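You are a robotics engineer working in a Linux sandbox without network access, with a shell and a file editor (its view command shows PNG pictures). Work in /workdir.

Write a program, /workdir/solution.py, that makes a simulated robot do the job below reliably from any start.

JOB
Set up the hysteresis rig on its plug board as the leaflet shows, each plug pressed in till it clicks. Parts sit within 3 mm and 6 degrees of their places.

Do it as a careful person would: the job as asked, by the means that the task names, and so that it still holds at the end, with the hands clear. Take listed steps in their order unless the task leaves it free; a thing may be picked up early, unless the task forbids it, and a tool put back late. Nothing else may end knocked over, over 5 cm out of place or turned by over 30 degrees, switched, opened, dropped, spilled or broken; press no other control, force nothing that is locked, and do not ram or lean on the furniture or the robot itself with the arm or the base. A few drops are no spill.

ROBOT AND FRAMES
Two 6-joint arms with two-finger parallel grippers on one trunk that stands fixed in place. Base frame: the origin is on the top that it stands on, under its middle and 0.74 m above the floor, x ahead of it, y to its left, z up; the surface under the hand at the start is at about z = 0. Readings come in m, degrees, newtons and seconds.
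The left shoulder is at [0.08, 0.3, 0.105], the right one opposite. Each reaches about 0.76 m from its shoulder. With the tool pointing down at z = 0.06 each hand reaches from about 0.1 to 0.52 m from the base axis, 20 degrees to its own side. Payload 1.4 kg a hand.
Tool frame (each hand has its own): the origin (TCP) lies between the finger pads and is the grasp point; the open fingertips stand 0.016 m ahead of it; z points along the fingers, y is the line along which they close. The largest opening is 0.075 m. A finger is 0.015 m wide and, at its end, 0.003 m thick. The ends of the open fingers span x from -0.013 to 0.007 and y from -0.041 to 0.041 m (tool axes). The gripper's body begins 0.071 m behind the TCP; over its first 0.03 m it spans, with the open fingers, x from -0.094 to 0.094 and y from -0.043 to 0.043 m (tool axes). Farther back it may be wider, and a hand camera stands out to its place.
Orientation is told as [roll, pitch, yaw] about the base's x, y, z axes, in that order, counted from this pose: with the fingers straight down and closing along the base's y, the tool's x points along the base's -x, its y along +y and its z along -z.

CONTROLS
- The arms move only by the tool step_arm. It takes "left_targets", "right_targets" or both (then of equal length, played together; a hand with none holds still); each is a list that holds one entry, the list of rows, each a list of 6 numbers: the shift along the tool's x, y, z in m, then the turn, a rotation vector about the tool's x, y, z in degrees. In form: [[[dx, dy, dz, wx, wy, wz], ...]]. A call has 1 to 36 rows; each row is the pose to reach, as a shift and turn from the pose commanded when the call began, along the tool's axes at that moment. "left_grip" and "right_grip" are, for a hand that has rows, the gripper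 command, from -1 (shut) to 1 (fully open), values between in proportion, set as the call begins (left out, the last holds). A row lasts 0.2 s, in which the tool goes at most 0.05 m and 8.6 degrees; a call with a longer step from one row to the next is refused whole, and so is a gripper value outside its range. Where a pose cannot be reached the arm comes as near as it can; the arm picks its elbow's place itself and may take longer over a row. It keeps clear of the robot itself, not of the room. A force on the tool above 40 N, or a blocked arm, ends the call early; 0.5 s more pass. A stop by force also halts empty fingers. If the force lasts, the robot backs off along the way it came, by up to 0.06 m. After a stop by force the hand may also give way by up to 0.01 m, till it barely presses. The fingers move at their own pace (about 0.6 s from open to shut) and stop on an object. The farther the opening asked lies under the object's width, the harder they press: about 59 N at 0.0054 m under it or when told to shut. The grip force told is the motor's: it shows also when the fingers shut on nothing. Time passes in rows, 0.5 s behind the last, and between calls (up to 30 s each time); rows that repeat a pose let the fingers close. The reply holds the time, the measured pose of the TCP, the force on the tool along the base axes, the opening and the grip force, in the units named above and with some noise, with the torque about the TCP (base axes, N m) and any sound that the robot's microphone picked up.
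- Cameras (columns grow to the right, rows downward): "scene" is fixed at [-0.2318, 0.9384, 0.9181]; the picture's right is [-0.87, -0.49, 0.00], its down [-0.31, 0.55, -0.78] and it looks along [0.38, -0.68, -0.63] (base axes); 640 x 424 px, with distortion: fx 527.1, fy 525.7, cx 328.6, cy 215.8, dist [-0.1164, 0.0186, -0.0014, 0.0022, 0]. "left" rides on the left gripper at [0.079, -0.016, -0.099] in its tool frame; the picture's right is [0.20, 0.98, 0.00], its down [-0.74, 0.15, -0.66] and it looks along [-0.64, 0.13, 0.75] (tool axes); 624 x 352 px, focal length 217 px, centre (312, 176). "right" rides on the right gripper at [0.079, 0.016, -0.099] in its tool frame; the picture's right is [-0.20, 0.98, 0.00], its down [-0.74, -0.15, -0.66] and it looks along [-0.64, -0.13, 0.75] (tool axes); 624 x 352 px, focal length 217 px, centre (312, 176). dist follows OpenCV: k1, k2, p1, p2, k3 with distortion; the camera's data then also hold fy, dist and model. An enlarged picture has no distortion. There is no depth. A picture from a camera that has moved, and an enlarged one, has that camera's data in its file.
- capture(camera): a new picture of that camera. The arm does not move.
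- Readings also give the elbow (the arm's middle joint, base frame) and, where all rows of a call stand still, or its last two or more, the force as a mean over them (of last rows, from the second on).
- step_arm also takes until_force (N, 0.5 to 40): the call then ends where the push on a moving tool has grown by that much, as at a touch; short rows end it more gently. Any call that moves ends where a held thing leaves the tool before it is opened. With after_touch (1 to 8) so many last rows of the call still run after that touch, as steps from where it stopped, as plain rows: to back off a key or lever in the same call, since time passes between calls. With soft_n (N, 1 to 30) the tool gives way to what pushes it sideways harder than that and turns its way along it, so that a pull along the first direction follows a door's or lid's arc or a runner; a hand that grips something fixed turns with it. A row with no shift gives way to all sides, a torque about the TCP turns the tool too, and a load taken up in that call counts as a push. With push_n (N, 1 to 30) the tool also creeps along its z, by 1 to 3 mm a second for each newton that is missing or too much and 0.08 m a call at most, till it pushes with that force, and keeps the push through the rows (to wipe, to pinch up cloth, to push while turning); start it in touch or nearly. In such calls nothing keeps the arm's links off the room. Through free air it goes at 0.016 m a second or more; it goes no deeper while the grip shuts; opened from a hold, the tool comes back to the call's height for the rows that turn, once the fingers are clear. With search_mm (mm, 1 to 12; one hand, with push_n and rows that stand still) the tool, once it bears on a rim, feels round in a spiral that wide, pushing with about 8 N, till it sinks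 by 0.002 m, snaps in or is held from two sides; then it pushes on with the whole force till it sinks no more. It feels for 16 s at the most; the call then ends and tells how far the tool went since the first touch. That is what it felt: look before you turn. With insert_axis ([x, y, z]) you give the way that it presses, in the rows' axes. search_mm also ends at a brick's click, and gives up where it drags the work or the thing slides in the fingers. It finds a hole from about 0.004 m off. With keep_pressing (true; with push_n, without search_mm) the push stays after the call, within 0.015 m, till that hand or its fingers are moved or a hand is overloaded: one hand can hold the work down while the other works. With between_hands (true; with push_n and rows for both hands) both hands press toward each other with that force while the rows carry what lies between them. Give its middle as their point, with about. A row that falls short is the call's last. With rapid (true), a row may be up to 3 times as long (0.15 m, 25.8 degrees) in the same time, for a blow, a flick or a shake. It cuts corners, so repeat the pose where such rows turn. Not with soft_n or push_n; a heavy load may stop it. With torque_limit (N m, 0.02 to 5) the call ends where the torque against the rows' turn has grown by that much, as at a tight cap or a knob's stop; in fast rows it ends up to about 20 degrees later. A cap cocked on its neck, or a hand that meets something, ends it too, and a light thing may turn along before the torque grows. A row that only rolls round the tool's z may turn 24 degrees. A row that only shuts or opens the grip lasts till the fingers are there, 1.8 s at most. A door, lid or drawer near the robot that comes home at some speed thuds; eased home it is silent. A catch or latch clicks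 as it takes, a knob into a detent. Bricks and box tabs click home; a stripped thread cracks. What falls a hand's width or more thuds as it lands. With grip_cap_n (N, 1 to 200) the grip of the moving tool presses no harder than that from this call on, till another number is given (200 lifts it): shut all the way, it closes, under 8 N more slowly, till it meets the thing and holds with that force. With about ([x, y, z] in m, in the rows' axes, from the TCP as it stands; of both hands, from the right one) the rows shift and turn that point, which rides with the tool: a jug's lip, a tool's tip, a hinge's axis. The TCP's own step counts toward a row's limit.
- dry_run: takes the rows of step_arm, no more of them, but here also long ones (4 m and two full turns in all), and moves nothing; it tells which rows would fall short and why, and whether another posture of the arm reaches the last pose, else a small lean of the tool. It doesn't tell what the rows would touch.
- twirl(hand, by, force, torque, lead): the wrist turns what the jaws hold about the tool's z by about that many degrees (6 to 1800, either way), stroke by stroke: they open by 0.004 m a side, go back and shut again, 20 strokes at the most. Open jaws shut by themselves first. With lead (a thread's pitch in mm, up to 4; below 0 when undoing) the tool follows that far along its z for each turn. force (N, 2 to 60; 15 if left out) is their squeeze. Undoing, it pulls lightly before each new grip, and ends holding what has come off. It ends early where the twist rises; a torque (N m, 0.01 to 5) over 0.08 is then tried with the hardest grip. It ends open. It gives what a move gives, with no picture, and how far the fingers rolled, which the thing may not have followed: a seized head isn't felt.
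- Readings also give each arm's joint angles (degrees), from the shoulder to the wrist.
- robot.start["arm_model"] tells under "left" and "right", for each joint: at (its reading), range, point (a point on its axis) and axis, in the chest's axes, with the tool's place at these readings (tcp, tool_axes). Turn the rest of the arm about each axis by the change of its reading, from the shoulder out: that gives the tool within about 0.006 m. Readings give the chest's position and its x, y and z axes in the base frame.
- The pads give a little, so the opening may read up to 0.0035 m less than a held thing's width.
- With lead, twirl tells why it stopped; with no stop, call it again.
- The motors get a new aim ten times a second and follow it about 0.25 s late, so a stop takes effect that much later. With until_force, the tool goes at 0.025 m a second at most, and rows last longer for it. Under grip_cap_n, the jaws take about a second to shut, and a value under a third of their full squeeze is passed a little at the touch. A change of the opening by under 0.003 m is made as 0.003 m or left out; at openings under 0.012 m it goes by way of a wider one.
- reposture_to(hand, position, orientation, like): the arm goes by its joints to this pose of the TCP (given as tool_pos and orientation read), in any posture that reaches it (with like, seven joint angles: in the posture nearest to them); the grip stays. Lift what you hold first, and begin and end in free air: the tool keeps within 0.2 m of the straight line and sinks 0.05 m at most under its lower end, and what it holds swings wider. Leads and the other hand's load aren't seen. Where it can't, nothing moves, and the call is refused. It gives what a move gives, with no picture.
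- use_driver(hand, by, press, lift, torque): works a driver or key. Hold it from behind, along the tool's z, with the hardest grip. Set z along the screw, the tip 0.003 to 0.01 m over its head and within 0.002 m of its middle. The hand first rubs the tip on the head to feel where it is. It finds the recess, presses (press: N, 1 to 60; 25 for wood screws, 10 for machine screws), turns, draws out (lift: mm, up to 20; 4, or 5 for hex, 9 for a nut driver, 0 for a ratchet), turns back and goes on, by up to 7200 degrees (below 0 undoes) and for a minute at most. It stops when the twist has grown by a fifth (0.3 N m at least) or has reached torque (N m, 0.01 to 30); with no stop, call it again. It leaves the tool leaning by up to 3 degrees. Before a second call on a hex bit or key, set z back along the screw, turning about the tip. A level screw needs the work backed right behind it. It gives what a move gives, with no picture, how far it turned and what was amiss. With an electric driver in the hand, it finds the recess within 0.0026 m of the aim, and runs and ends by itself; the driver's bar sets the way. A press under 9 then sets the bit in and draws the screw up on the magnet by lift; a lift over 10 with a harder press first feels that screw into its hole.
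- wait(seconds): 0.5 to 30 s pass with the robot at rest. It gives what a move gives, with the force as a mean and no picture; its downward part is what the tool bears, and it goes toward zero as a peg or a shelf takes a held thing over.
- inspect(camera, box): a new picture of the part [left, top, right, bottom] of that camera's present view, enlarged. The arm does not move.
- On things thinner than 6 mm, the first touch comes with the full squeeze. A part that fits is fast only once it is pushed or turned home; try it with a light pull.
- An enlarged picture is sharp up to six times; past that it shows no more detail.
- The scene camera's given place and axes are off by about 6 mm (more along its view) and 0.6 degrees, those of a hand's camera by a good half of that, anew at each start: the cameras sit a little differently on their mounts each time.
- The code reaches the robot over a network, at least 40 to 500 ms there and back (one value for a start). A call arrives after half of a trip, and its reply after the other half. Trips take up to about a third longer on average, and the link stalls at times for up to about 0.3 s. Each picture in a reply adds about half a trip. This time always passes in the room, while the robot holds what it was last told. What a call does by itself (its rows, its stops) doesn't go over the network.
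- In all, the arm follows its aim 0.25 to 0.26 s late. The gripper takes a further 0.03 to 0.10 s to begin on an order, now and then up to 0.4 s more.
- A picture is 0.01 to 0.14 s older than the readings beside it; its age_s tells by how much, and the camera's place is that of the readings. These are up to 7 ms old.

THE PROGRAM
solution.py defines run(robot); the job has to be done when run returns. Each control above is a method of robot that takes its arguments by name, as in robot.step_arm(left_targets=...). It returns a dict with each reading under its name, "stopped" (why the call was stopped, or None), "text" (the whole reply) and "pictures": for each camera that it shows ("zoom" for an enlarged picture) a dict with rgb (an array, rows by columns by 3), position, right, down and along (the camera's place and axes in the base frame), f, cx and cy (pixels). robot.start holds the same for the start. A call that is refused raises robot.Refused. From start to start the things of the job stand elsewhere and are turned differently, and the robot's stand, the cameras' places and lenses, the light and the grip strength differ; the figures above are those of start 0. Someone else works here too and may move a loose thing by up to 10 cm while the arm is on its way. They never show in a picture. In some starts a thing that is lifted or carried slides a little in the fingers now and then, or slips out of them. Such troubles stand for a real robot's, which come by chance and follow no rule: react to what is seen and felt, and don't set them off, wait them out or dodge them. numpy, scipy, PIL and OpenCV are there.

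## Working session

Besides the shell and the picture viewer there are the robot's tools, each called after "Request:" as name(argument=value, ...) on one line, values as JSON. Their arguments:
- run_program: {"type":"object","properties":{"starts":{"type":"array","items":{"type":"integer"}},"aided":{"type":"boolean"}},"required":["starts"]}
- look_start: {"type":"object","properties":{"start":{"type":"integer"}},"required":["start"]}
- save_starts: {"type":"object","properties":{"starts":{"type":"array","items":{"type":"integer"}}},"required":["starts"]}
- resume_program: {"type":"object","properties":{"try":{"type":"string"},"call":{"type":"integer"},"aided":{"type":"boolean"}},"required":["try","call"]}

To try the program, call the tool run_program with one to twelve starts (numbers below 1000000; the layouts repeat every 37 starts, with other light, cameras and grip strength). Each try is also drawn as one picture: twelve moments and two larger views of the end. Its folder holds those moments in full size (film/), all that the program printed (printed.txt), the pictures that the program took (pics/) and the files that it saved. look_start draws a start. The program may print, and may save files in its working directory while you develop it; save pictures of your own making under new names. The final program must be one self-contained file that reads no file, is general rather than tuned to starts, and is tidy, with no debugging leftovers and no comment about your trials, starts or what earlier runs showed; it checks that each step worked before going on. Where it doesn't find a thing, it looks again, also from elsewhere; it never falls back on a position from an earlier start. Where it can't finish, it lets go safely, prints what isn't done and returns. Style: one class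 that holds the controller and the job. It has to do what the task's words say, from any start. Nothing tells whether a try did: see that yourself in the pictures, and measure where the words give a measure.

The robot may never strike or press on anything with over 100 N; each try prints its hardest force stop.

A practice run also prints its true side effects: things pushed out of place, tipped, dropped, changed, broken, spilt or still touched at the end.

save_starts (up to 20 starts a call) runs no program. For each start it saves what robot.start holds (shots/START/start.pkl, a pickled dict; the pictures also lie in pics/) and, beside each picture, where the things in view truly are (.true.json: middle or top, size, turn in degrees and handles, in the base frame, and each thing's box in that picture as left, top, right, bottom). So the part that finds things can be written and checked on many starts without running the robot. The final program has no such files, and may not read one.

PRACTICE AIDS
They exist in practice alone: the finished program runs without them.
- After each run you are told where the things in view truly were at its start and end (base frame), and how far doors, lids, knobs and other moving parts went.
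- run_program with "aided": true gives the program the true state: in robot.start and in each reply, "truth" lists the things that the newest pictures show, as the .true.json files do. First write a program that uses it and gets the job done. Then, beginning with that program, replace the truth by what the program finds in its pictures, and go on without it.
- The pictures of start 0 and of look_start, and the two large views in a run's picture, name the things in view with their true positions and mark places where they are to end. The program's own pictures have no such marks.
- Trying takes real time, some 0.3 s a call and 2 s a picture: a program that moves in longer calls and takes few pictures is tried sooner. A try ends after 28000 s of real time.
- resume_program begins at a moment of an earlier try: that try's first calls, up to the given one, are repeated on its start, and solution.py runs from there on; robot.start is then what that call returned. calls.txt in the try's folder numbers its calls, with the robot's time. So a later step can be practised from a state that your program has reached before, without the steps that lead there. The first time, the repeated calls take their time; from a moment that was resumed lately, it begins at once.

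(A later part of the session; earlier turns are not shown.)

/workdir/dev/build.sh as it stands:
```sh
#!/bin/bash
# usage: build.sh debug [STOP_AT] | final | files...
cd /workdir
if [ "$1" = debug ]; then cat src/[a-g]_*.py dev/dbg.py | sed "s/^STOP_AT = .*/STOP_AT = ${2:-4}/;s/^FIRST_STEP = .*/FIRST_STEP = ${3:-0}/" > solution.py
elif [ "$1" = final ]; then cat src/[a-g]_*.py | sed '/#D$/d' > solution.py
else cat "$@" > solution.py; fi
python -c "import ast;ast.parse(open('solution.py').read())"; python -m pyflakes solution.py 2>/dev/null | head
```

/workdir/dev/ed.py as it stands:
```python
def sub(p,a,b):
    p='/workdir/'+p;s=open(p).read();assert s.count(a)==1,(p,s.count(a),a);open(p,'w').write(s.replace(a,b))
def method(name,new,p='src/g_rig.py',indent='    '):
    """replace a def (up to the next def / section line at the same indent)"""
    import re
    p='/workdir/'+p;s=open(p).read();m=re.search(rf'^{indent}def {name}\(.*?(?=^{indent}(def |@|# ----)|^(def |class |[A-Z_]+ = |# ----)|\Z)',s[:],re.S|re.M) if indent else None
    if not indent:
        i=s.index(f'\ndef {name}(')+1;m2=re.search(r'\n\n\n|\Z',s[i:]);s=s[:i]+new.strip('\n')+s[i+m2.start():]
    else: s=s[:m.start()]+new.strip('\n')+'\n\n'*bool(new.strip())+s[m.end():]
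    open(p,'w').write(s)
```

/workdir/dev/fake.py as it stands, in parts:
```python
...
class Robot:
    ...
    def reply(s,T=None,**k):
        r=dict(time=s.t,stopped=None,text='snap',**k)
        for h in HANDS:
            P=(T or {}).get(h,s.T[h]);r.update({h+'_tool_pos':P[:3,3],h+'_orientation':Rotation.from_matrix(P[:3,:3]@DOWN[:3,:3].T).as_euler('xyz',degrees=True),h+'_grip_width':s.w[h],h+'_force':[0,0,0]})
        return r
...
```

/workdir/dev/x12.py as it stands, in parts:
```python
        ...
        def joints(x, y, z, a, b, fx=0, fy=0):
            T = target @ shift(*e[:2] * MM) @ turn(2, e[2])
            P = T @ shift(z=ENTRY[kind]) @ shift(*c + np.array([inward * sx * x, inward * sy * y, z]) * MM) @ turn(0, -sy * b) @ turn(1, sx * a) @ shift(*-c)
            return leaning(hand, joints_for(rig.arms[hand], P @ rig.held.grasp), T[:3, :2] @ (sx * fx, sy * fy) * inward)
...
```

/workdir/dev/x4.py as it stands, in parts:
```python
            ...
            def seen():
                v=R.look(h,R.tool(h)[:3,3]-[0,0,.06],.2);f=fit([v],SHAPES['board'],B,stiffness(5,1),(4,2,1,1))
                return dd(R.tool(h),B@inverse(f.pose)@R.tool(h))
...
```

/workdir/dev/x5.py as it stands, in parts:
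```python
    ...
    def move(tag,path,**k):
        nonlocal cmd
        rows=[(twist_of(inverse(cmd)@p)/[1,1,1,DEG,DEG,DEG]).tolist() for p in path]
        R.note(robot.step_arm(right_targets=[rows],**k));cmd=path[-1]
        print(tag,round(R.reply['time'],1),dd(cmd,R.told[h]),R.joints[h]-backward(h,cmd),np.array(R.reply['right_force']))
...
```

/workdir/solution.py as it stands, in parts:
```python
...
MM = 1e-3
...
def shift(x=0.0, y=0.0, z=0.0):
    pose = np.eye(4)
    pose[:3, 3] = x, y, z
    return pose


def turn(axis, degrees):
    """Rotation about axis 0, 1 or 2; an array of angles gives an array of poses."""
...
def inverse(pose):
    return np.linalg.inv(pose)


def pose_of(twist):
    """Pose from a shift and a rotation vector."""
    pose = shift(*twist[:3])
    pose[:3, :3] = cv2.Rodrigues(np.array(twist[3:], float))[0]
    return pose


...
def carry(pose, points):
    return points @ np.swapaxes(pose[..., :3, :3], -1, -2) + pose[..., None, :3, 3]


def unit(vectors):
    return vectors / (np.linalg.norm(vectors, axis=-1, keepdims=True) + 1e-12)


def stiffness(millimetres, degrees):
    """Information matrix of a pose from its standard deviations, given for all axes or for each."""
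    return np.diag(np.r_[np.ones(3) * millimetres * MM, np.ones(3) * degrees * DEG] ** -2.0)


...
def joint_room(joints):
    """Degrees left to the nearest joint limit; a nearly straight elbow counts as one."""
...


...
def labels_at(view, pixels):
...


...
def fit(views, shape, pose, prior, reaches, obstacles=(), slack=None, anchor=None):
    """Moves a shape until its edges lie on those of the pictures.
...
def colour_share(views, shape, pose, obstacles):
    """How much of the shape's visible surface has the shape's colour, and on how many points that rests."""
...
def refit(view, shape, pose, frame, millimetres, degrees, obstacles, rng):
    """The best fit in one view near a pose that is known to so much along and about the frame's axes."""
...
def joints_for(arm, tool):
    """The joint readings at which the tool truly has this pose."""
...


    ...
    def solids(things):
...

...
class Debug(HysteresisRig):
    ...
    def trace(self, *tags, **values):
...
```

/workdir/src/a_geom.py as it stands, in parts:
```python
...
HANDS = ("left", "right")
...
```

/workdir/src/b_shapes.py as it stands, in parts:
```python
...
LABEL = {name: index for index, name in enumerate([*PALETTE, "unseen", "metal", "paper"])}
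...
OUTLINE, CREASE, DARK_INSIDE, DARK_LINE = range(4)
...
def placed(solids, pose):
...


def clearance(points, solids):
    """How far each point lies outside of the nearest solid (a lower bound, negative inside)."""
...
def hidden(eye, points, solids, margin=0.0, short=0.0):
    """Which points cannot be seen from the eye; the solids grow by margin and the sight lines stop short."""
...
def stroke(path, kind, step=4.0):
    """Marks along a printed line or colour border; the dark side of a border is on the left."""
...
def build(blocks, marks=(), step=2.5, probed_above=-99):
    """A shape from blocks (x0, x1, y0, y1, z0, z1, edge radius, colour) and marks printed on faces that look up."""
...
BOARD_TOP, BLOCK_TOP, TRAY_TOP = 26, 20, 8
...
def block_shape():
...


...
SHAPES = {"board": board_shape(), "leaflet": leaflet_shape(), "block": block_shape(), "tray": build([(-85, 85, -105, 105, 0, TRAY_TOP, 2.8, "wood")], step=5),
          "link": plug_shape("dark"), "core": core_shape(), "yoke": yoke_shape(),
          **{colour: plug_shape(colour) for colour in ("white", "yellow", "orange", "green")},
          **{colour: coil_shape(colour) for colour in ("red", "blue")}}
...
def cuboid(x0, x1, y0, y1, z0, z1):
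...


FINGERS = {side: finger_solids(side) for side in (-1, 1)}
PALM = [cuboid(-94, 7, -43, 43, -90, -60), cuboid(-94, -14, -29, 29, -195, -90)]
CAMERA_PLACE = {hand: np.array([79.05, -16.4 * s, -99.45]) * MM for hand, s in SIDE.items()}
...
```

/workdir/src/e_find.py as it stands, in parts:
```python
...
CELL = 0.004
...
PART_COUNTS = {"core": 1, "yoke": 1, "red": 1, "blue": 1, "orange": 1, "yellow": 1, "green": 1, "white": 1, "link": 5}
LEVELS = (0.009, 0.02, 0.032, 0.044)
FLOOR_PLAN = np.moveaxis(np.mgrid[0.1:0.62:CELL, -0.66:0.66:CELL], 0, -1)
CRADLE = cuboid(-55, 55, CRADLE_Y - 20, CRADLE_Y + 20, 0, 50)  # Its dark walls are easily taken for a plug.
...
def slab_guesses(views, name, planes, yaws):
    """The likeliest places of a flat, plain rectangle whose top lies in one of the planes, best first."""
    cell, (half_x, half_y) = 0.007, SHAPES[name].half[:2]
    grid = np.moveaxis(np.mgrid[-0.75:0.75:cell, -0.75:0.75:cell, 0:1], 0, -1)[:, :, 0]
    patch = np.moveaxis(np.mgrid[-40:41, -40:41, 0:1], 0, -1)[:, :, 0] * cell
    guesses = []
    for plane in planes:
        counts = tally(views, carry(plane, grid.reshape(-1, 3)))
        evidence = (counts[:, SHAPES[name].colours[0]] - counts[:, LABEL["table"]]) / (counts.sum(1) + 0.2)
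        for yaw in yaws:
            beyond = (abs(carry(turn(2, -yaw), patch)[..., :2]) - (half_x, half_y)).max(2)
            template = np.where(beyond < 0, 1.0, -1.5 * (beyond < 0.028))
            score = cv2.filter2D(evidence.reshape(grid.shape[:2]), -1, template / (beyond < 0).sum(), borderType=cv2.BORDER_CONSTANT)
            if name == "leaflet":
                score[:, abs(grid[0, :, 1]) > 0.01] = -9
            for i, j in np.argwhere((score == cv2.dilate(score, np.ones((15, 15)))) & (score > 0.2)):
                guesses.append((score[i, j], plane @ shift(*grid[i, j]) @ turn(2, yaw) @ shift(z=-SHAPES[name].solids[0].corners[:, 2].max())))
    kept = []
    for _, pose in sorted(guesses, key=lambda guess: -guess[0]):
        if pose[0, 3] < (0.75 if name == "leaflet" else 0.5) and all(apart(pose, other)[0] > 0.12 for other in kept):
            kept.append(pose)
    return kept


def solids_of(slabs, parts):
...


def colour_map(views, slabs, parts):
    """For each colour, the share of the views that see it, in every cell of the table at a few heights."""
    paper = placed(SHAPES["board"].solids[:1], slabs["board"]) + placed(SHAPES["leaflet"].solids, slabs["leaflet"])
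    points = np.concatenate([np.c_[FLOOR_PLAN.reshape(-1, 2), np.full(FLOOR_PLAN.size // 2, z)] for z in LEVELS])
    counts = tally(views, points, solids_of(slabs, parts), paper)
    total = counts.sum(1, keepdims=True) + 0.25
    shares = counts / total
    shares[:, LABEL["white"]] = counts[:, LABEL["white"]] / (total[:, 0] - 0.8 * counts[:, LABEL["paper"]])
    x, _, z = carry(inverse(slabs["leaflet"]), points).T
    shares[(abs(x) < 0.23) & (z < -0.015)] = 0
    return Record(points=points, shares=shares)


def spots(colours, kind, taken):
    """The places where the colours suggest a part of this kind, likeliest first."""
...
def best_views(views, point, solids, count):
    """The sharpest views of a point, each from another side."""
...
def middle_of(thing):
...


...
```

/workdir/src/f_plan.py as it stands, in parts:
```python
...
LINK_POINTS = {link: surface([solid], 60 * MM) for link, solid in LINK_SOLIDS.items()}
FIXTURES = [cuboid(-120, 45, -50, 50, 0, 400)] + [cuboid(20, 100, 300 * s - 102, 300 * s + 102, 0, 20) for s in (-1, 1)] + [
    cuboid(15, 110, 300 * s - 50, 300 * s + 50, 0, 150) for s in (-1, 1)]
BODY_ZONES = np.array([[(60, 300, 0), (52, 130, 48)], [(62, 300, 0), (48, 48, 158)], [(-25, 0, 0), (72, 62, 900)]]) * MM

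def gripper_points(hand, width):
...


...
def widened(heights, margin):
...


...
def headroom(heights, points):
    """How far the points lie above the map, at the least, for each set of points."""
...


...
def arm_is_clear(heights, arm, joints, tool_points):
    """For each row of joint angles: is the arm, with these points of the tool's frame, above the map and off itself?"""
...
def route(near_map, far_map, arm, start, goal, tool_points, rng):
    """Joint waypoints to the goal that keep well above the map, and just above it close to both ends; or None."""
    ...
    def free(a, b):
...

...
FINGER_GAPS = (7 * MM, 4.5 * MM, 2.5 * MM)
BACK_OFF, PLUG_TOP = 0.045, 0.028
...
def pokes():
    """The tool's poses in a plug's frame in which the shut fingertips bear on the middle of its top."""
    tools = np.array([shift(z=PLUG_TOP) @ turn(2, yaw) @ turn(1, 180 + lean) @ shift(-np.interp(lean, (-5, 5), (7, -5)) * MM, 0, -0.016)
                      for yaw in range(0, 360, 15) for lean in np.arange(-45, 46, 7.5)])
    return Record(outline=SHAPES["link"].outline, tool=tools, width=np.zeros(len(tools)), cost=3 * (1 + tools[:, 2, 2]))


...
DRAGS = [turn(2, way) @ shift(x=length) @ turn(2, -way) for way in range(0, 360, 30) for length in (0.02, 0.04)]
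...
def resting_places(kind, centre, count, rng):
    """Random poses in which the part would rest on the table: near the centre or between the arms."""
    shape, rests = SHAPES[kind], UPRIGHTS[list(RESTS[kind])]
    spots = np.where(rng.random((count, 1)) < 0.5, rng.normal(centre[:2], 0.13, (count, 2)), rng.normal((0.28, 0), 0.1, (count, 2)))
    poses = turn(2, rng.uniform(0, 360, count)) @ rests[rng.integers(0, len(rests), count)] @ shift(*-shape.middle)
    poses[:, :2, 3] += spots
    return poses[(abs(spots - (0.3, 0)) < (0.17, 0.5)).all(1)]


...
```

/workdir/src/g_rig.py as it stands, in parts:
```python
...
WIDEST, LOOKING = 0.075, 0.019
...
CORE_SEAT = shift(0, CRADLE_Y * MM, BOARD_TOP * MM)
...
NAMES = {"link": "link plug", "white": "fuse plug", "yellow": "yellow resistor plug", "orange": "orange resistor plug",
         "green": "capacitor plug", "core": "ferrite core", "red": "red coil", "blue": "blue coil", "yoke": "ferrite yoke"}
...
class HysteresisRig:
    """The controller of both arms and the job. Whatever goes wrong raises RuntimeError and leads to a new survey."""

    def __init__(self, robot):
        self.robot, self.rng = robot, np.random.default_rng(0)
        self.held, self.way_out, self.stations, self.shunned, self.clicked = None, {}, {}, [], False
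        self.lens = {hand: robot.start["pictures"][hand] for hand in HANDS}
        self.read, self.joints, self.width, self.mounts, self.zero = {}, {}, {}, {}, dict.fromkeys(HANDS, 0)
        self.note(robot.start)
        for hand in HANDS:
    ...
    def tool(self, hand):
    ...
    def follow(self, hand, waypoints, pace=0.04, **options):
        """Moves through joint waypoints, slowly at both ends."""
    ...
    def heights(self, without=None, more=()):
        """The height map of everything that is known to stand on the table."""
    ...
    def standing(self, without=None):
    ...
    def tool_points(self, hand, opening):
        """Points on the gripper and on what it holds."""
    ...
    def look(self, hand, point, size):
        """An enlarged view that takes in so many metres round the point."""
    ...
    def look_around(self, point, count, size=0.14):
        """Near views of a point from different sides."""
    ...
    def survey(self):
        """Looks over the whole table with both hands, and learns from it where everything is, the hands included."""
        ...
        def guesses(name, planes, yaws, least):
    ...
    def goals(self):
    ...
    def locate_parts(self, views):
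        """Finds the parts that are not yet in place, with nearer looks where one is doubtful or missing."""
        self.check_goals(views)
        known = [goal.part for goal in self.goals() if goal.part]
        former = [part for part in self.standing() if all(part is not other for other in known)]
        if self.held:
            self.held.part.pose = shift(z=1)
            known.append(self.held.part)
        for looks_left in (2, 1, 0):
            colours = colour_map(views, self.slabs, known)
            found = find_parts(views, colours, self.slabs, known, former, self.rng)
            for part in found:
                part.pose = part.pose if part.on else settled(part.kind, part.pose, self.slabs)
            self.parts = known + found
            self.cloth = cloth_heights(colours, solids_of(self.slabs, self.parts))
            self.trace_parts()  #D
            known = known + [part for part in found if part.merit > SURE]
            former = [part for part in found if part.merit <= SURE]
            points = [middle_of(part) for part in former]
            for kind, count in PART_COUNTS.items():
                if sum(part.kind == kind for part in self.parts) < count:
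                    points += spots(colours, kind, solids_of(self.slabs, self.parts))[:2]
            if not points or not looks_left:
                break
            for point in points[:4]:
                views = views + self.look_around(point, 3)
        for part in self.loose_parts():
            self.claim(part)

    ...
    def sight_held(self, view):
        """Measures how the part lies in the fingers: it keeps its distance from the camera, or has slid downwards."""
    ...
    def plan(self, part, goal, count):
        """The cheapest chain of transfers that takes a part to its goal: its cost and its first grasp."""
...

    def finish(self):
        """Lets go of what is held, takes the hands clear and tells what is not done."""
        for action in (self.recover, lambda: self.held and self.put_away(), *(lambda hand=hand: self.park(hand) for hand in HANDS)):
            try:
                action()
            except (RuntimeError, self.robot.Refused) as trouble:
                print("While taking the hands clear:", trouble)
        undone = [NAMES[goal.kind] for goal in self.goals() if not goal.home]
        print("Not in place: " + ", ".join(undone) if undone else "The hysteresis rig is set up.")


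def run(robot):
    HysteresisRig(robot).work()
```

```bash
cd /workdir && export OMP_NUM_THREADS=1 && cat > /tmp/e9.py <<'E'
exec(open('/workdir/dev/ed.py').read())
G='src/g_rig.py';F='src/e_find.py';P='src/f_plan.py';B='src/b_shapes.py'
sub(F,'np.mgrid[0.1:0.62:CELL,','np.mgrid[0.06:0.62:CELL,')
sub(F,'''    shares[(abs(x) < 0.23) & (z < -0.015)] = 0
    return Record(points=points, shares=shares)
''','''    free = ((abs(x) > 0.23) | (z > -0.015)) & (clearance(points, FIXTURES) > 0)
    unseen = (free & (clearance(points, solids_of(slabs, parts)) > 0)) / total[:, 0] ** 2
    return Record(points=points, shares=shares * free[:, None], unseen=unseen / unseen.sum(dtype=float))
''')
sub(F,'"""For each colour, the share of the views that see it, in every cell of the table at a few heights."""','"""For every cell of the table at a few heights: the share of the views that see each colour, and how little is seen."""')
sub(F,'unseen = (free & (clearance(points, solids_of(slabs, parts)) > 0)) / total[:, 0] ** 2','unseen = (free & (clearance(points, solids_of(slabs, parts)) > 0)) / total[:, 0].astype(float) ** 2')
sub(F,'unseen / unseen.sum(dtype=float)','unseen / unseen.sum()')
s=open('/workdir/'+P).read();i=s.index('FIXTURES = ');j=s.index('BODY_ZONES = ');open('/workdir/'+P,'w').write(s[:i]+s[j:])
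sub(B,'''FINGERS = {side''','''# The trunk, and the foot and the base of each arm.
FIXTURES = [cuboid(-120, 45, -50, 50, 0, 400), *(cuboid(20, 100, y - 102, y + 102, 0, 20) for y in (-300, 300)),
            *(cuboid(15, 110, y - 50, y + 50, 0, 150) for y in (-300, 300))]
FINGERS = {side''')
sub(G,'''            points = [middle_of(part) for part in former]
            for kind, count in PART_COUNTS.items():
                if sum(part.kind == kind for part in self.parts) < count:
                    points += spots(colours, kind, solids_of(self.slabs, self.parts))[:2]
            if not points or not looks_left:
                break
            for point in points[:4]:
                views = views + self.look_around(point, 3)
''','''            missing = [kind for kind, count in PART_COUNTS.items() if sum(part.kind == kind for part in self.parts) < count]
            if not (former or missing) or not looks_left:
                break
            points = [middle_of(part) for part in former]
            points += [spot for kind in missing for spot in spots(colours, kind, solids_of(self.slabs, self.parts))[:2]]
            for point in points[:4]:
                views = views + self.look_around(point, 3)
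            for point in self.rng.choice(colours.points, 2, p=colours.unseen) if missing else ():
                views = views + self.look_around(point, 2, 0.3)
''')
sub(G,'"""Finds the parts that are not yet in place, with nearer looks where one is doubtful or missing."""','"""Finds the parts that are not yet in place; if one is doubtful or missing, it looks again from elsewhere."""')
method('finish','''
    def finish(self):
        """Lets go of what is held, takes the hands clear and tells what is not done."""
        self.attempt(self.recover)
        if self.held:
            self.attempt(self.put_away)
        for hand in HANDS:
            self.attempt(self.park, hand)
        undone = [NAMES[goal.kind] for goal in self.goals() if not goal.home]
        print("Not in place: " + ", ".join(undone) if undone else "The hysteresis rig is set up.")

    def attempt(self, action, *arguments):
        try:
            action(*arguments)
        except (RuntimeError, self.robot.Refused) as trouble:
            print("While taking the hands clear:", trouble)
''')
E
python /tmp/e9.py; tail -22 src/g_rig.py; for f in src/*.py; do awk -v f=$f 'length>130 && !/#D$/ {print f":"NR": "$0}' $f; done
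```

```text
                if troubles >= MOST_TROUBLES:
                    break
        self.finish()

    def finish(self):
        """Lets go of what is held, takes the hands clear and tells what is not done."""
        self.attempt(self.recover)
        if self.held:
            self.attempt(self.put_away)
        for hand in HANDS:
            self.attempt(self.park, hand)
        undone = [NAMES[goal.kind] for goal in self.goals() if not goal.home]
        print("Not in place: " + ", ".join(undone) if undone else "The hysteresis rig is set up.")

    def attempt(self, action, *arguments):
        try:
            action(*arguments)
        except (RuntimeError, self.robot.Refused) as trouble:
            print("While taking the hands clear:", trouble)

def run(robot):
    HysteresisRig(robot).work()
src/b_shapes.py:10:            "orange": [(0.45, 0.55, 0.9), (0.58, 0.8, 0.85), (0.67, 1, 0.6), (0.56, 0.75, 0.5), (0.38, 0.53, 0.5), (0.42, 0.5, 0.25)],
src/b_shapes.py:177:     return build([(-212, 212, -152.5, 152.5, -4, 0, 0, "white")], sum((stroke(line, DARK_LINE, 12) for line in lines), []), step=8)
src/b_shapes.py:180: SHAPES = {"board": board_shape(), "leaflet": leaflet_shape(), "block": block_shape(), "tray": build([(-85, 85, -105, 105, 0, TRAY_TOP, 2.8, "wood")], step=5),
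src/e_find.py:39:             score = cv2.filter2D(evidence.reshape(grid.shape[:2]), -1, template / (beyond < 0).sum(), borderType=cv2.BORDER_CONSTANT)
src/e_find.py:43:                 guesses.append((score[i, j], plane @ shift(*grid[i, j]) @ turn(2, yaw) @ shift(z=-SHAPES[name].solids[0].corners[:, 2].max())))
src/e_find.py:94:                 and labels_at(view, pixel)[0] != LABEL["unseen"] and not hidden(view.pose[:3, 3], point[None], solids, 0, 0.012)[0]):
src/e_find.py:181:             if len(kept) < count and all(np.linalg.norm(outline[::4, None] - other, axis=2).min(1).max() > 9 * MM for other in outlines):
src/e_find.py:214:     found = fit(best_views(views, inside.mean(0), solids, 6), SHAPES[kind], seat, stiffness(0.4, 0.7), (3, 2, 1), solids, stiffness(0.7, 0.3))
src/e_find.py:269:     level = pose @ shift(*shape.middle) @ pose_of(np.r_[0, 0, 0, -unit(lean) * np.arcsin(np.linalg.norm(lean))]) @ shift(*-shape.middle)
src/f_plan.py:67:     return placed([cuboid(-215, 215, y, y + 10.2, -6, 1) for y in np.arange(-153, 153, 10.2)] + [cuboid(-215, 215, 150, 153, -130, 0)], pose)
src/f_plan.py:76:     inside = cv2.distanceTransform(cv2.dilate(covered, cv2.getStructuringElement(cv2.MORPH_ELLIPSE, (11, 11))), cv2.DIST_L2, 3) * CELL
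src/f_plan.py:151: RESTS = {"core": (0, 0, 4, 5), "yoke": (0,), **dict.fromkeys(COILS, (0, 0, 0, 2, 3, 4, 5)), **dict.fromkeys(SOCKETS, (2, 2, 3, 3, 4, 5))}
src/f_plan.py:172:             if min(clearance(carry(tool, points), shape.solids).min(), clearance(carry(inverse(tool), shape.skin), solids).min()) > room * MM:
src/f_plan.py:179:     tools = np.array([shift(z=PLUG_TOP) @ turn(2, yaw) @ turn(1, 180 + lean) @ shift(-np.interp(lean, (-5, 5), (7, -5)) * MM, 0, -0.016)
src/f_plan.py:211:         near_sight, far_sight = (carry(tools, np.linspace((0, 0, 0.008), CAMERA_PLACE[arm.hand] - (0, 0, back), 14)[1:]) for back in (0, 0.035))
src/f_plan.py:217:                        + 2 * (near_sight[:, -1, 2] < ground + 8 * MM) + sum(cost * (headroom(heights, spots) < 0) for cost, heights, spots in hindrances))
src/f_plan.py:229:     spots = np.where(rng.random((count, 1)) < 0.5, rng.normal(centre[:2], 0.13, (count, 2)), rng.normal((0.28, 0), 0.1, (count, 2)))
src/g_rig.py:73:             allowed = 4 * MM if "out of reach" in self.reply["text"] else np.inf if touching or not self.aim_known[hand] else 0.015
src/g_rig.py:76:                 raise RuntimeError(f"the arm was stopped: {self.reply['stopped']}" if self.reply["stopped"] else "the arm fell short")
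src/g_rig.py:99:         self.follow(hand, joints_for(self.arms[hand], np.array([start @ pose_of(twist * k / 4) for k in (1, 2, 3, 4)])), pace, **options)
src/g_rig.py:136:             return np.r_[gripper_points(hand, self.width[hand]), carry(inverse(self.held.grasp), SHAPES[self.held.part.kind].outline)]
src/g_rig.py:147:             path = route(near_map, widened(np.maximum(heights, cloth), margin), self.arms[hand], self.joints[hand], joints, points, self.rng)
src/g_rig.py:217:         choices = {hand: viewpoints(far_map, self.arms[hand], self.mount(hand), point, solids, self.tool_points(hand, LOOKING), self.rng)
src/g_rig.py:254:                     result.append(Record(hand=group[0].hand, name=name, joints=group[0].joints, seen=inverse(group[0].pose) @ found.pose,
src/g_rig.py:273:         boards = [pose @ turn(2, way) for pose in guesses("board", [shift(z=BOARD_TOP * MM)], range(0, 180, 6), 1)[:3] for way in (0, 180)]
src/g_rig.py:283:         fits = [fit(wholes, SHAPES["leaflet"], pose, stiffness(20, 2), (20, 12, 6, 3, 2)) for pose in guesses("leaflet", leaning, [0], 1)[:8]]
src/g_rig.py:349:                 share, count = colour_share(views, SHAPES[goal.kind], goal.part.pose, solids_of(self.slabs, self.standing(goal.part)))
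src/g_rig.py:396:                       for axis, spread in ((sight, ((1, 0.5, 0.25), (0.3, 0.4, 0.3))), (tool[2], ((0.5, 0.5, 5), (0.3, 1.5, 0.3)))))
src/g_rig.py:409:         self.sight_held(self.look(hand, carry(self.tool(hand) @ inverse(self.held.grasp), shape.middle[None])[0], 0.05 + 2 * shape.half.max()))
src/g_rig.py:442:                 costs[i] += 2 * (np.linalg.norm(tools[:, :3, 3], axis=1) < 0.02) * (np.trace(tools[:, :3, :3], axis1=1, axis2=2) > 2.85)
src/g_rig.py:448:         return Record(exact=exact, tight=widened(exact, MM), roomy=widened(exact, 3 * MM), wide=widened(exact, 6 * MM), cloth=self.cloth)
src/g_rig.py:454:             roomy, tight = (np.hstack([self.place_costs(maps, hand, part.kind, grasps, [part], gap)[0] for hand in HANDS]) for gap in FINGER_GAPS[1:])
src/g_rig.py:473:         grasp = Record(outline=SHAPES[held.part.kind].outline, tool=held.grasp[None], width=np.array([held.width]), cost=np.zeros(1))
src/g_rig.py:496:         return next((gap for gap in FINGER_GAPS if headroom(heights, carry(tool, gripper_points(hand, width + 2 * gap))) > 0), FINGER_GAPS[-1])
src/g_rig.py:526:         self.held = Record(hand=hand, part=part, grasp=measured, planned=grasp, width=plan.width, origin=tool, troubles=0, doubted=False)
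src/g_rig.py:575:         found = refit(view, SHAPES["core"], slab @ CORE_SEAT, slab @ CORE_SEAT, (0.6, 0.6, 0.2), (0.5, 0.15, 0.6), obstacles, self.rng)
src/g_rig.py:626:             self.follow(hand, joints_for(self.arms[hand], spot @ np.array([shift(z=pins), shift(z=pins + 8 * MM)]) @ self.held.grasp), 0.02, touching=True)
src/g_rig.py:639:             return joint_room(joints).min() if arm_is_clear(heights, self.arms[hand], np.nan_to_num(joints[:2]), points).all() else -1
src/g_rig.py:702:         moves = [move for move in DRAGS if headroom(around.exact, outline + np.linspace(0, move[:3, 3], 6)[1:, None]).min() > -2 * MM]
src/g_rig.py:703:         ends, tops = ([Record(pose=move @ pose, on=None) for move in (np.eye(4), *moves)] for pose in (part.pose, shift(z=4 * MM) @ top))
```

```bash
cd /workdir && export OMP_NUM_THREADS=1 && cat > /tmp/e10.py <<'E'
exec(open('/workdir/dev/ed.py').read())
G='src/g_rig.py';F='src/e_find.py';P='src/f_plan.py';B='src/b_shapes.py'
sub(B,'''(0.56, 0.75, 0.5), (0.38, 0.53, 0.5), (0.42, 0.5, 0.25)],''','''(0.56, 0.75, 0.5), (0.38, 0.53, 0.5),
                      (0.42, 0.5, 0.25)],''')
sub(B,'''    return build([(-212, 212, -152.5, 152.5, -4, 0, 0, "white")], sum((stroke(line, DARK_LINE, 12) for line in lines), []), step=8)''',
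'''    marks = [mark for line in lines for mark in stroke(line, DARK_LINE, 12)]
    return build([(-212, 212, -152.5, 152.5, -4, 0, 0, "white")], marks, step=8)''')
sub(B,'''"block": block_shape(), "tray": build(''','''"block": block_shape(),
          "tray": build(''')
sub(F,'''            score = cv2.filter2D(evidence.reshape(grid.shape[:2]), -1, template / (beyond < 0).sum(), borderType=cv2.BORDER_CONSTANT)
''','''            score = cv2.filter2D(evidence.reshape(grid.shape[:2]), -1, template, borderType=cv2.BORDER_CONSTANT)
''')
sub(F,'''-1.5 * (beyond < 0.028))
''','''-1.5 * (beyond < 0.028)) / (beyond < 0).sum()
''')
sub(F,'''shift(z=-SHAPES[name].solids[0].corners[:, 2].max())))''','''shift(z=-top)))''')
sub(F,'''    cell, (half_x, half_y) = 0.007, SHAPES[name].half[:2]
''','''    cell, half, top = 0.007, SHAPES[name].half[:2], SHAPES[name].solids[0].corners[:, 2].max()
''')
sub(F,'''- (half_x, half_y)).max(2)''','''- half).max(2)''')
sub(F,'''                and labels_at(view, pixel)[0] != LABEL["unseen"] and not hidden(''','''                and labels_at(view, pixel)[0] != LABEL["unseen"]
                and not hidden(''')
sub(F,'''            if len(kept) < count and all(np.linalg.norm(outline[::4, None] - other, axis=2).min(1).max() > 9 * MM for other in outlines):
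''','''            gaps = (np.linalg.norm(outline[::4, None] - other, axis=2).min(1).max() for other in outlines)
            if len(kept) < count and all(gap > 9 * MM for gap in gaps):
''')
sub(F,'''    found = fit(best_views(views, inside.mean(0), solids, 6), SHAPES[kind], seat,''','''    views = best_views(views, inside.mean(0), solids, 6)
    found = fit(views, SHAPES[kind], seat,''')
sub(F,'''    level = pose @ shift(*shape.middle) @ pose_of(np.r_[0, 0, 0, -unit(lean) * np.arcsin(np.linalg.norm(lean))]) @ shift(*-shape.middle)
''','''    righting = pose_of(np.r_[0, 0, 0, -unit(lean) * np.arcsin(np.linalg.norm(lean))])
    level = pose @ shift(*shape.middle) @ righting @ shift(*-shape.middle)
''')
sub(P,'''    return placed([cuboid(-215, 215, y, y + 10.2, -6, 1) for y in np.arange(-153, 153, 10.2)] + [cuboid(-215, 215, 150, 153, -130, 0)], pose)''',
'''    steps = [cuboid(-215, 215, y, y + 10.2, -6, 1) for y in np.arange(-153, 153, 10.2)]
    return placed(steps + [cuboid(-215, 215, 150, 153, -130, 0)], pose)''')
sub(P,'''    inside = cv2.distanceTransform(cv2.dilate(covered, cv2.getStructuringElement(cv2.MORPH_ELLIPSE, (11, 11))), cv2.DIST_L2, 3) * CELL
''','''    covered = cv2.dilate(covered, cv2.getStructuringElement(cv2.MORPH_ELLIPSE, (11, 11)))
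    inside = cv2.distanceTransform(covered, cv2.DIST_L2, 3) * CELL
''')
sub(P,'''(0, 0, 0, 2, 3, 4, 5)), **dict''','''(0, 0, 0, 2, 3, 4, 5)),
         **dict''')
sub(P,'''            if min(clearance(carry(tool, points), shape.solids).min(), clearance(carry(inverse(tool), shape.skin), solids).min()) > room * MM:
''','''            gaps = np.r_[clearance(carry(tool, points), shape.solids), clearance(carry(inverse(tool), shape.skin), solids)]
            if gaps.min() > room * MM:
''')
sub(P,'''    tools = np.array([shift(z=PLUG_TOP) @ turn(2, yaw) @ turn(1, 180 + lean) @ shift(-np.interp(lean, (-5, 5), (7, -5)) * MM, 0, -0.016)
                      for yaw in range(0, 360, 15) for lean in np.arange(-45, 46, 7.5)])
''','''    leaning = [turn(1, 180 + lean) @ shift(-np.interp(lean, (-5, 5), (7, -5)) * MM, 0, -0.016) for lean in np.arange(-45, 46, 7.5)]
    tools = np.array([shift(z=PLUG_TOP) @ turn(2, yaw) @ tool for yaw in range(0, 360, 15) for tool in leaning])
'''.replace('-0.016) for lean','-0.016)\n               for lean'))
sub(P,'''        near_sight, far_sight = (carry(tools, np.linspace((0, 0, 0.008), CAMERA_PLACE[arm.hand] - (0, 0, back), 14)[1:]) for back in (0, 0.035))
''','''        near_sight, far_sight = (carry(tools, np.linspace((0, 0, 0.008), CAMERA_PLACE[arm.hand] - (0, 0, back), 14)[1:])
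                                 for back in (0, 0.035))
''')
sub(P,'''ground + 8 * MM) + sum(cost''','''ground + 8 * MM)
                       + sum(cost''')
sub(P,'''    spots = np.where(rng.random((count, 1)) < 0.5, rng.normal(centre[:2], 0.13, (count, 2)), rng.normal((0.28, 0), 0.1, (count, 2)))
''','''    near, between = rng.normal(centre[:2], 0.13, (count, 2)), rng.normal((0.28, 0), 0.1, (count, 2))
    points = np.where(rng.random((count, 1)) < 0.5, near, between)
''')
sub(P,'''    poses[:, :2, 3] += spots
    return poses[(abs(spots''','''    poses[:, :2, 3] += points
    return poses[(abs(points''')
sub(P,'''sum(cost * (headroom(heights, spots) < 0) for cost, heights, spots in hindrances)''','''sum(cost * (headroom(heights, probes) < 0) for cost, heights, probes in hindrances)''')
sub(G,'''            allowed = 4 * MM if "out of reach" in self.reply["text"] else np.inf if touching or not self.aim_known[hand] else 0.015
            if self.reply["stopped"] or np.linalg.norm(miss[:3]) > allowed:
                self.aim[hand], self.aim_known[hand] = self.read[hand], False
                raise RuntimeError(f"the arm was stopped: {self.reply['stopped']}" if self.reply["stopped"] else "the arm fell short")
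''','''            allowed = np.inf if touching or not self.aim_known[hand] else 0.015
            if self.reply["stopped"] or np.linalg.norm(miss[:3]) > (4 * MM if "out of reach" in self.reply["text"] else allowed):
                self.aim[hand], self.aim_known[hand] = self.read[hand], False
                raise RuntimeError(self.reply["stopped"] or "the arm fell short")
''')
sub(G,'''        self.follow(hand, joints_for(self.arms[hand], np.array([start @ pose_of(twist * k / 4) for k in (1, 2, 3, 4)])), pace, **options)
''','''        tools = np.array([start @ pose_of(twist * share) for share in (0.25, 0.5, 0.75, 1)])
        self.follow(hand, joints_for(self.arms[hand], tools), pace, **options)
''')
sub(G,'''            return np.r_[gripper_points(hand, self.width[hand]), carry(inverse(self.held.grasp), SHAPES[self.held.part.kind].outline)]
''','''            load = carry(inverse(self.held.grasp), SHAPES[self.held.part.kind].outline)
            return np.r_[gripper_points(hand, self.width[hand]), load]
''')
sub(G,'''            path = route(near_map, widened(np.maximum(heights, cloth), margin), self.arms[hand],''','''            far_map = widened(np.maximum(heights, cloth), margin)
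            path = route(near_map, far_map, self.arms[hand],''')
sub(G,'''point, solids, self.tool_points(hand, LOOKING), self.rng)
                   for hand in HANDS}''','''point, solids,
                                    self.tool_points(hand, LOOKING), self.rng) for hand in HANDS}''')
sub(G,'''joints=group[0].joints, seen=inverse(group[0].pose) @ found.pose,
                                         root=np.linalg.cholesky(information).T, weight=(found.score - 0.4) * found.count))''','''joints=group[0].joints,
                                         seen=inverse(group[0].pose) @ found.pose, root=np.linalg.cholesky(information).T,
                                         weight=(found.score - 0.4) * found.count))''')
sub(G,'''        boards = [pose @ turn(2, way) for pose in guesses("board", [shift(z=BOARD_TOP * MM)], range(0, 180, 6), 1)[:3] for way in (0, 180)]
''','''        boards = guesses("board", [shift(z=BOARD_TOP * MM)], range(0, 180, 6), 1)[:3]
        boards += [pose @ turn(2, 180) for pose in boards]
''')
sub(G,'''        fits = [fit(wholes, SHAPES["leaflet"], pose, stiffness(20, 2), (20, 12, 6, 3, 2)) for pose in guesses("leaflet", leaning, [0], 1)[:8]]
''','''        fits = [fit(wholes, SHAPES["leaflet"], pose, stiffness(20, 2), (20, 12, 6, 3, 2))
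                for pose in guesses("leaflet", leaning, [0], 1)[:8]]
''')
sub(G,'''                share, count = colour_share(views, SHAPES[goal.kind], goal.part.pose, solids_of(self.slabs, self.standing(goal.part)))
''','''                obstacles = solids_of(self.slabs, self.standing(goal.part))
                share, count = colour_share(views, SHAPES[goal.kind], goal.part.pose, obstacles)
''')
sub(G,'''                      for axis, spread in ((sight, ((1, 0.5, 0.25), (0.3, 0.4, 0.3))), (tool[2], ((0.5, 0.5, 5), (0.3, 1.5, 0.3)))))
''','''                      for axis, *spread in ((sight, (1, 0.5, 0.25), (0.3, 0.4, 0.3)), (tool[2], (0.5, 0.5, 5), (0.3, 1.5, 0.3))))
''')
sub(G,'''        self.sight_held(self.look(hand, carry(self.tool(hand) @ inverse(self.held.grasp), shape.middle[None])[0], 0.05 + 2 * shape.half.max()))
''','''        middle = carry(self.tool(hand) @ inverse(self.held.grasp), shape.middle[None])[0]
        self.sight_held(self.look(hand, middle, 0.05 + 2 * shape.half.max()))
''')
sub(G,'''                costs[i] += 2 * (np.linalg.norm(tools[:, :3, 3], axis=1) < 0.02) * (np.trace(tools[:, :3, :3], axis1=1, axis2=2) > 2.85)
''','''                alike = (np.linalg.norm(tools[:, :3, 3], axis=1) < 0.02) & (np.trace(tools[:, :3, :3], axis1=1, axis2=2) > 2.85)
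                costs[i] += 2 * alike
''')
sub(G,'''wide=widened(exact, 6 * MM), cloth=self.cloth)''','''wide=widened(exact, 6 * MM),
                      cloth=self.cloth)''')
sub(G,'''[part], gap)[0] for hand in HANDS]) for gap in FINGER_GAPS[1:])''','''[part], gap)[0] for hand in HANDS])
                            for gap in FINGER_GAPS[1:])''')
sub(G,'''tool=held.grasp[None], width=np.array([held.width]), cost=np.zeros(1))''','''tool=held.grasp[None], width=np.array([held.width]),
                       cost=np.zeros(1))''')
sub(G,'''        return next((gap for gap in FINGER_GAPS if headroom(heights, carry(tool, gripper_points(hand, width + 2 * gap))) > 0), FINGER_GAPS[-1])
''','''        gaps = [gap for gap in FINGER_GAPS if headroom(heights, carry(tool, gripper_points(hand, width + 2 * gap))) > 0]
        return max(gaps, default=FINGER_GAPS[-1])
''')
sub(G,'''width=plan.width, origin=tool, troubles=0, doubted=False)''','''width=plan.width, origin=tool,
                           troubles=0, doubted=False)''')
sub(G,'''        found = refit(view, SHAPES["core"], slab @ CORE_SEAT, slab @ CORE_SEAT, (0.6''','''        pose = slab @ CORE_SEAT
        found = refit(view, SHAPES["core"], pose, pose, (0.6''')
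sub(G,'''            self.follow(hand, joints_for(self.arms[hand], spot @ np.array([shift(z=pins), shift(z=pins + 8 * MM)]) @ self.held.grasp), 0.02, touching=True)
''','''            rising = spot @ np.array([shift(z=pins), shift(z=pins + 8 * MM)]) @ self.held.grasp
            self.follow(hand, joints_for(self.arms[hand], rising), 0.02, touching=True)
''')
sub(G,'''            return joint_room(joints).min() if arm_is_clear(heights, self.arms[hand], np.nan_to_num(joints[:2]), points).all() else -1
''','''            clear = arm_is_clear(heights, self.arms[hand], np.nan_to_num(joints[:2]), points).all()
            return joint_room(joints).min() if clear else -1
''')
sub(G,'''        moves = [move for move in DRAGS if headroom(around.exact, outline + np.linspace(0, move[:3, 3], 6)[1:, None]).min() > -2 * MM]
        ends, tops = ([Record(pose=move @ pose, on=None) for move in (np.eye(4), *moves)] for pose in (part.pose, shift(z=4 * MM) @ top))
''','''        moves = [move for move in DRAGS
                 if headroom(around.exact, outline + np.linspace(0, move[:3, 3], 6)[1:, None]).min() > -2 * MM]
        ends, tops = ([Record(pose=move @ pose, on=None) for move in (np.eye(4), *moves)]
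                      for pose in (part.pose, shift(z=4 * MM) @ top))
''')
sub(G,'''            except (RuntimeError, self.robot.Refused) as trouble:
                print("Looking again:", trouble)
                self.trace("TROUBLE", str(trouble))  #D''','''            except Exception as trouble:
                print("Looking again:", trouble)
                self.trace("TROUBLE", str(trouble), "" if type(trouble) is RuntimeError else traceback.format_exc())  #D''')
sub(G,'''        except (RuntimeError, self.robot.Refused) as trouble:
            print("While taking the hands clear:", trouble)

def run''','''        except Exception as trouble:
            print("While taking the hands clear:", trouble)


def run''')
sub(G,'Whatever goes wrong raises RuntimeError and leads to a new survey.','Whatever goes wrong raises an error and leads to a new survey.')
E
python /tmp/e10.py; bash dev/build.sh final; awk 'length>130' solution.py; cat > dev/unused.py <<'E'
import ast,collections,re
s=open('/workdir/solution.py').read();t=ast.parse(s);c=collections.Counter(re.findall(r'\w+',s))
for n in ast.walk(t):
    if isinstance(n,ast.FunctionDef):
        if c[n.name]<2: print('unused def',n.name)
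        loads={x.id for x in ast.walk(n) if isinstance(x,ast.Name) and isinstance(x.ctx,ast.Load)}
        for x in ast.walk(n):
            name=x.id if isinstance(x,ast.Name) and isinstance(x.ctx,ast.Store) else x.arg if isinstance(x,ast.arg) else None
            if name and name not in loads and name not in('_','self'): print('unused var',n.name,name)
for n in t.body:
    for x in ast.walk(n) if isinstance(n,(ast.Assign,ast.Import,ast.ImportFrom)) else ():
        name=x.id if isinstance(x,ast.Name) and isinstance(x.ctx,ast.Store) else (x.asname or x.name) if isinstance(x,ast.alias) else None
        if name and c[name]<2: print('unused global',name)
for k in {k.arg for n in ast.walk(t) if isinstance(n,ast.Call) and getattr(n.func,'id','')=='Record' for k in n.keywords if k.arg}:
    if not re.search(rf'\.{k}\b|"{k}"',s): print('unused field',k)
E
python dev/unused.py; wc solution.py; python dev/t22.py 041_start4 041_start8 038_start24 038_start19 038_start21
```

```text
unused def run
unused def __init__
unused var transfer cost
  2099  14050 114440 solution.py
041_start4 | 13 | 16s | link 0.46>0.42
041_start8 | 13 | 11s | blue 0.53>0.47 | white 0.00>0.52[ 502 -292   10]d999TURNED
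038_start24 | 13 | 8s | red 0.52>0.54 | white 0.00>0.63[ 159 -325    9]d999TURNED
038_start19 | 13 | 11s | red 0.59>0.51 | blue 0.55>0.55 | white 0.49>0.67
038_start21 | 13 | 14s | yoke 0.30>0.55[165 472  16]d3TURNED
```

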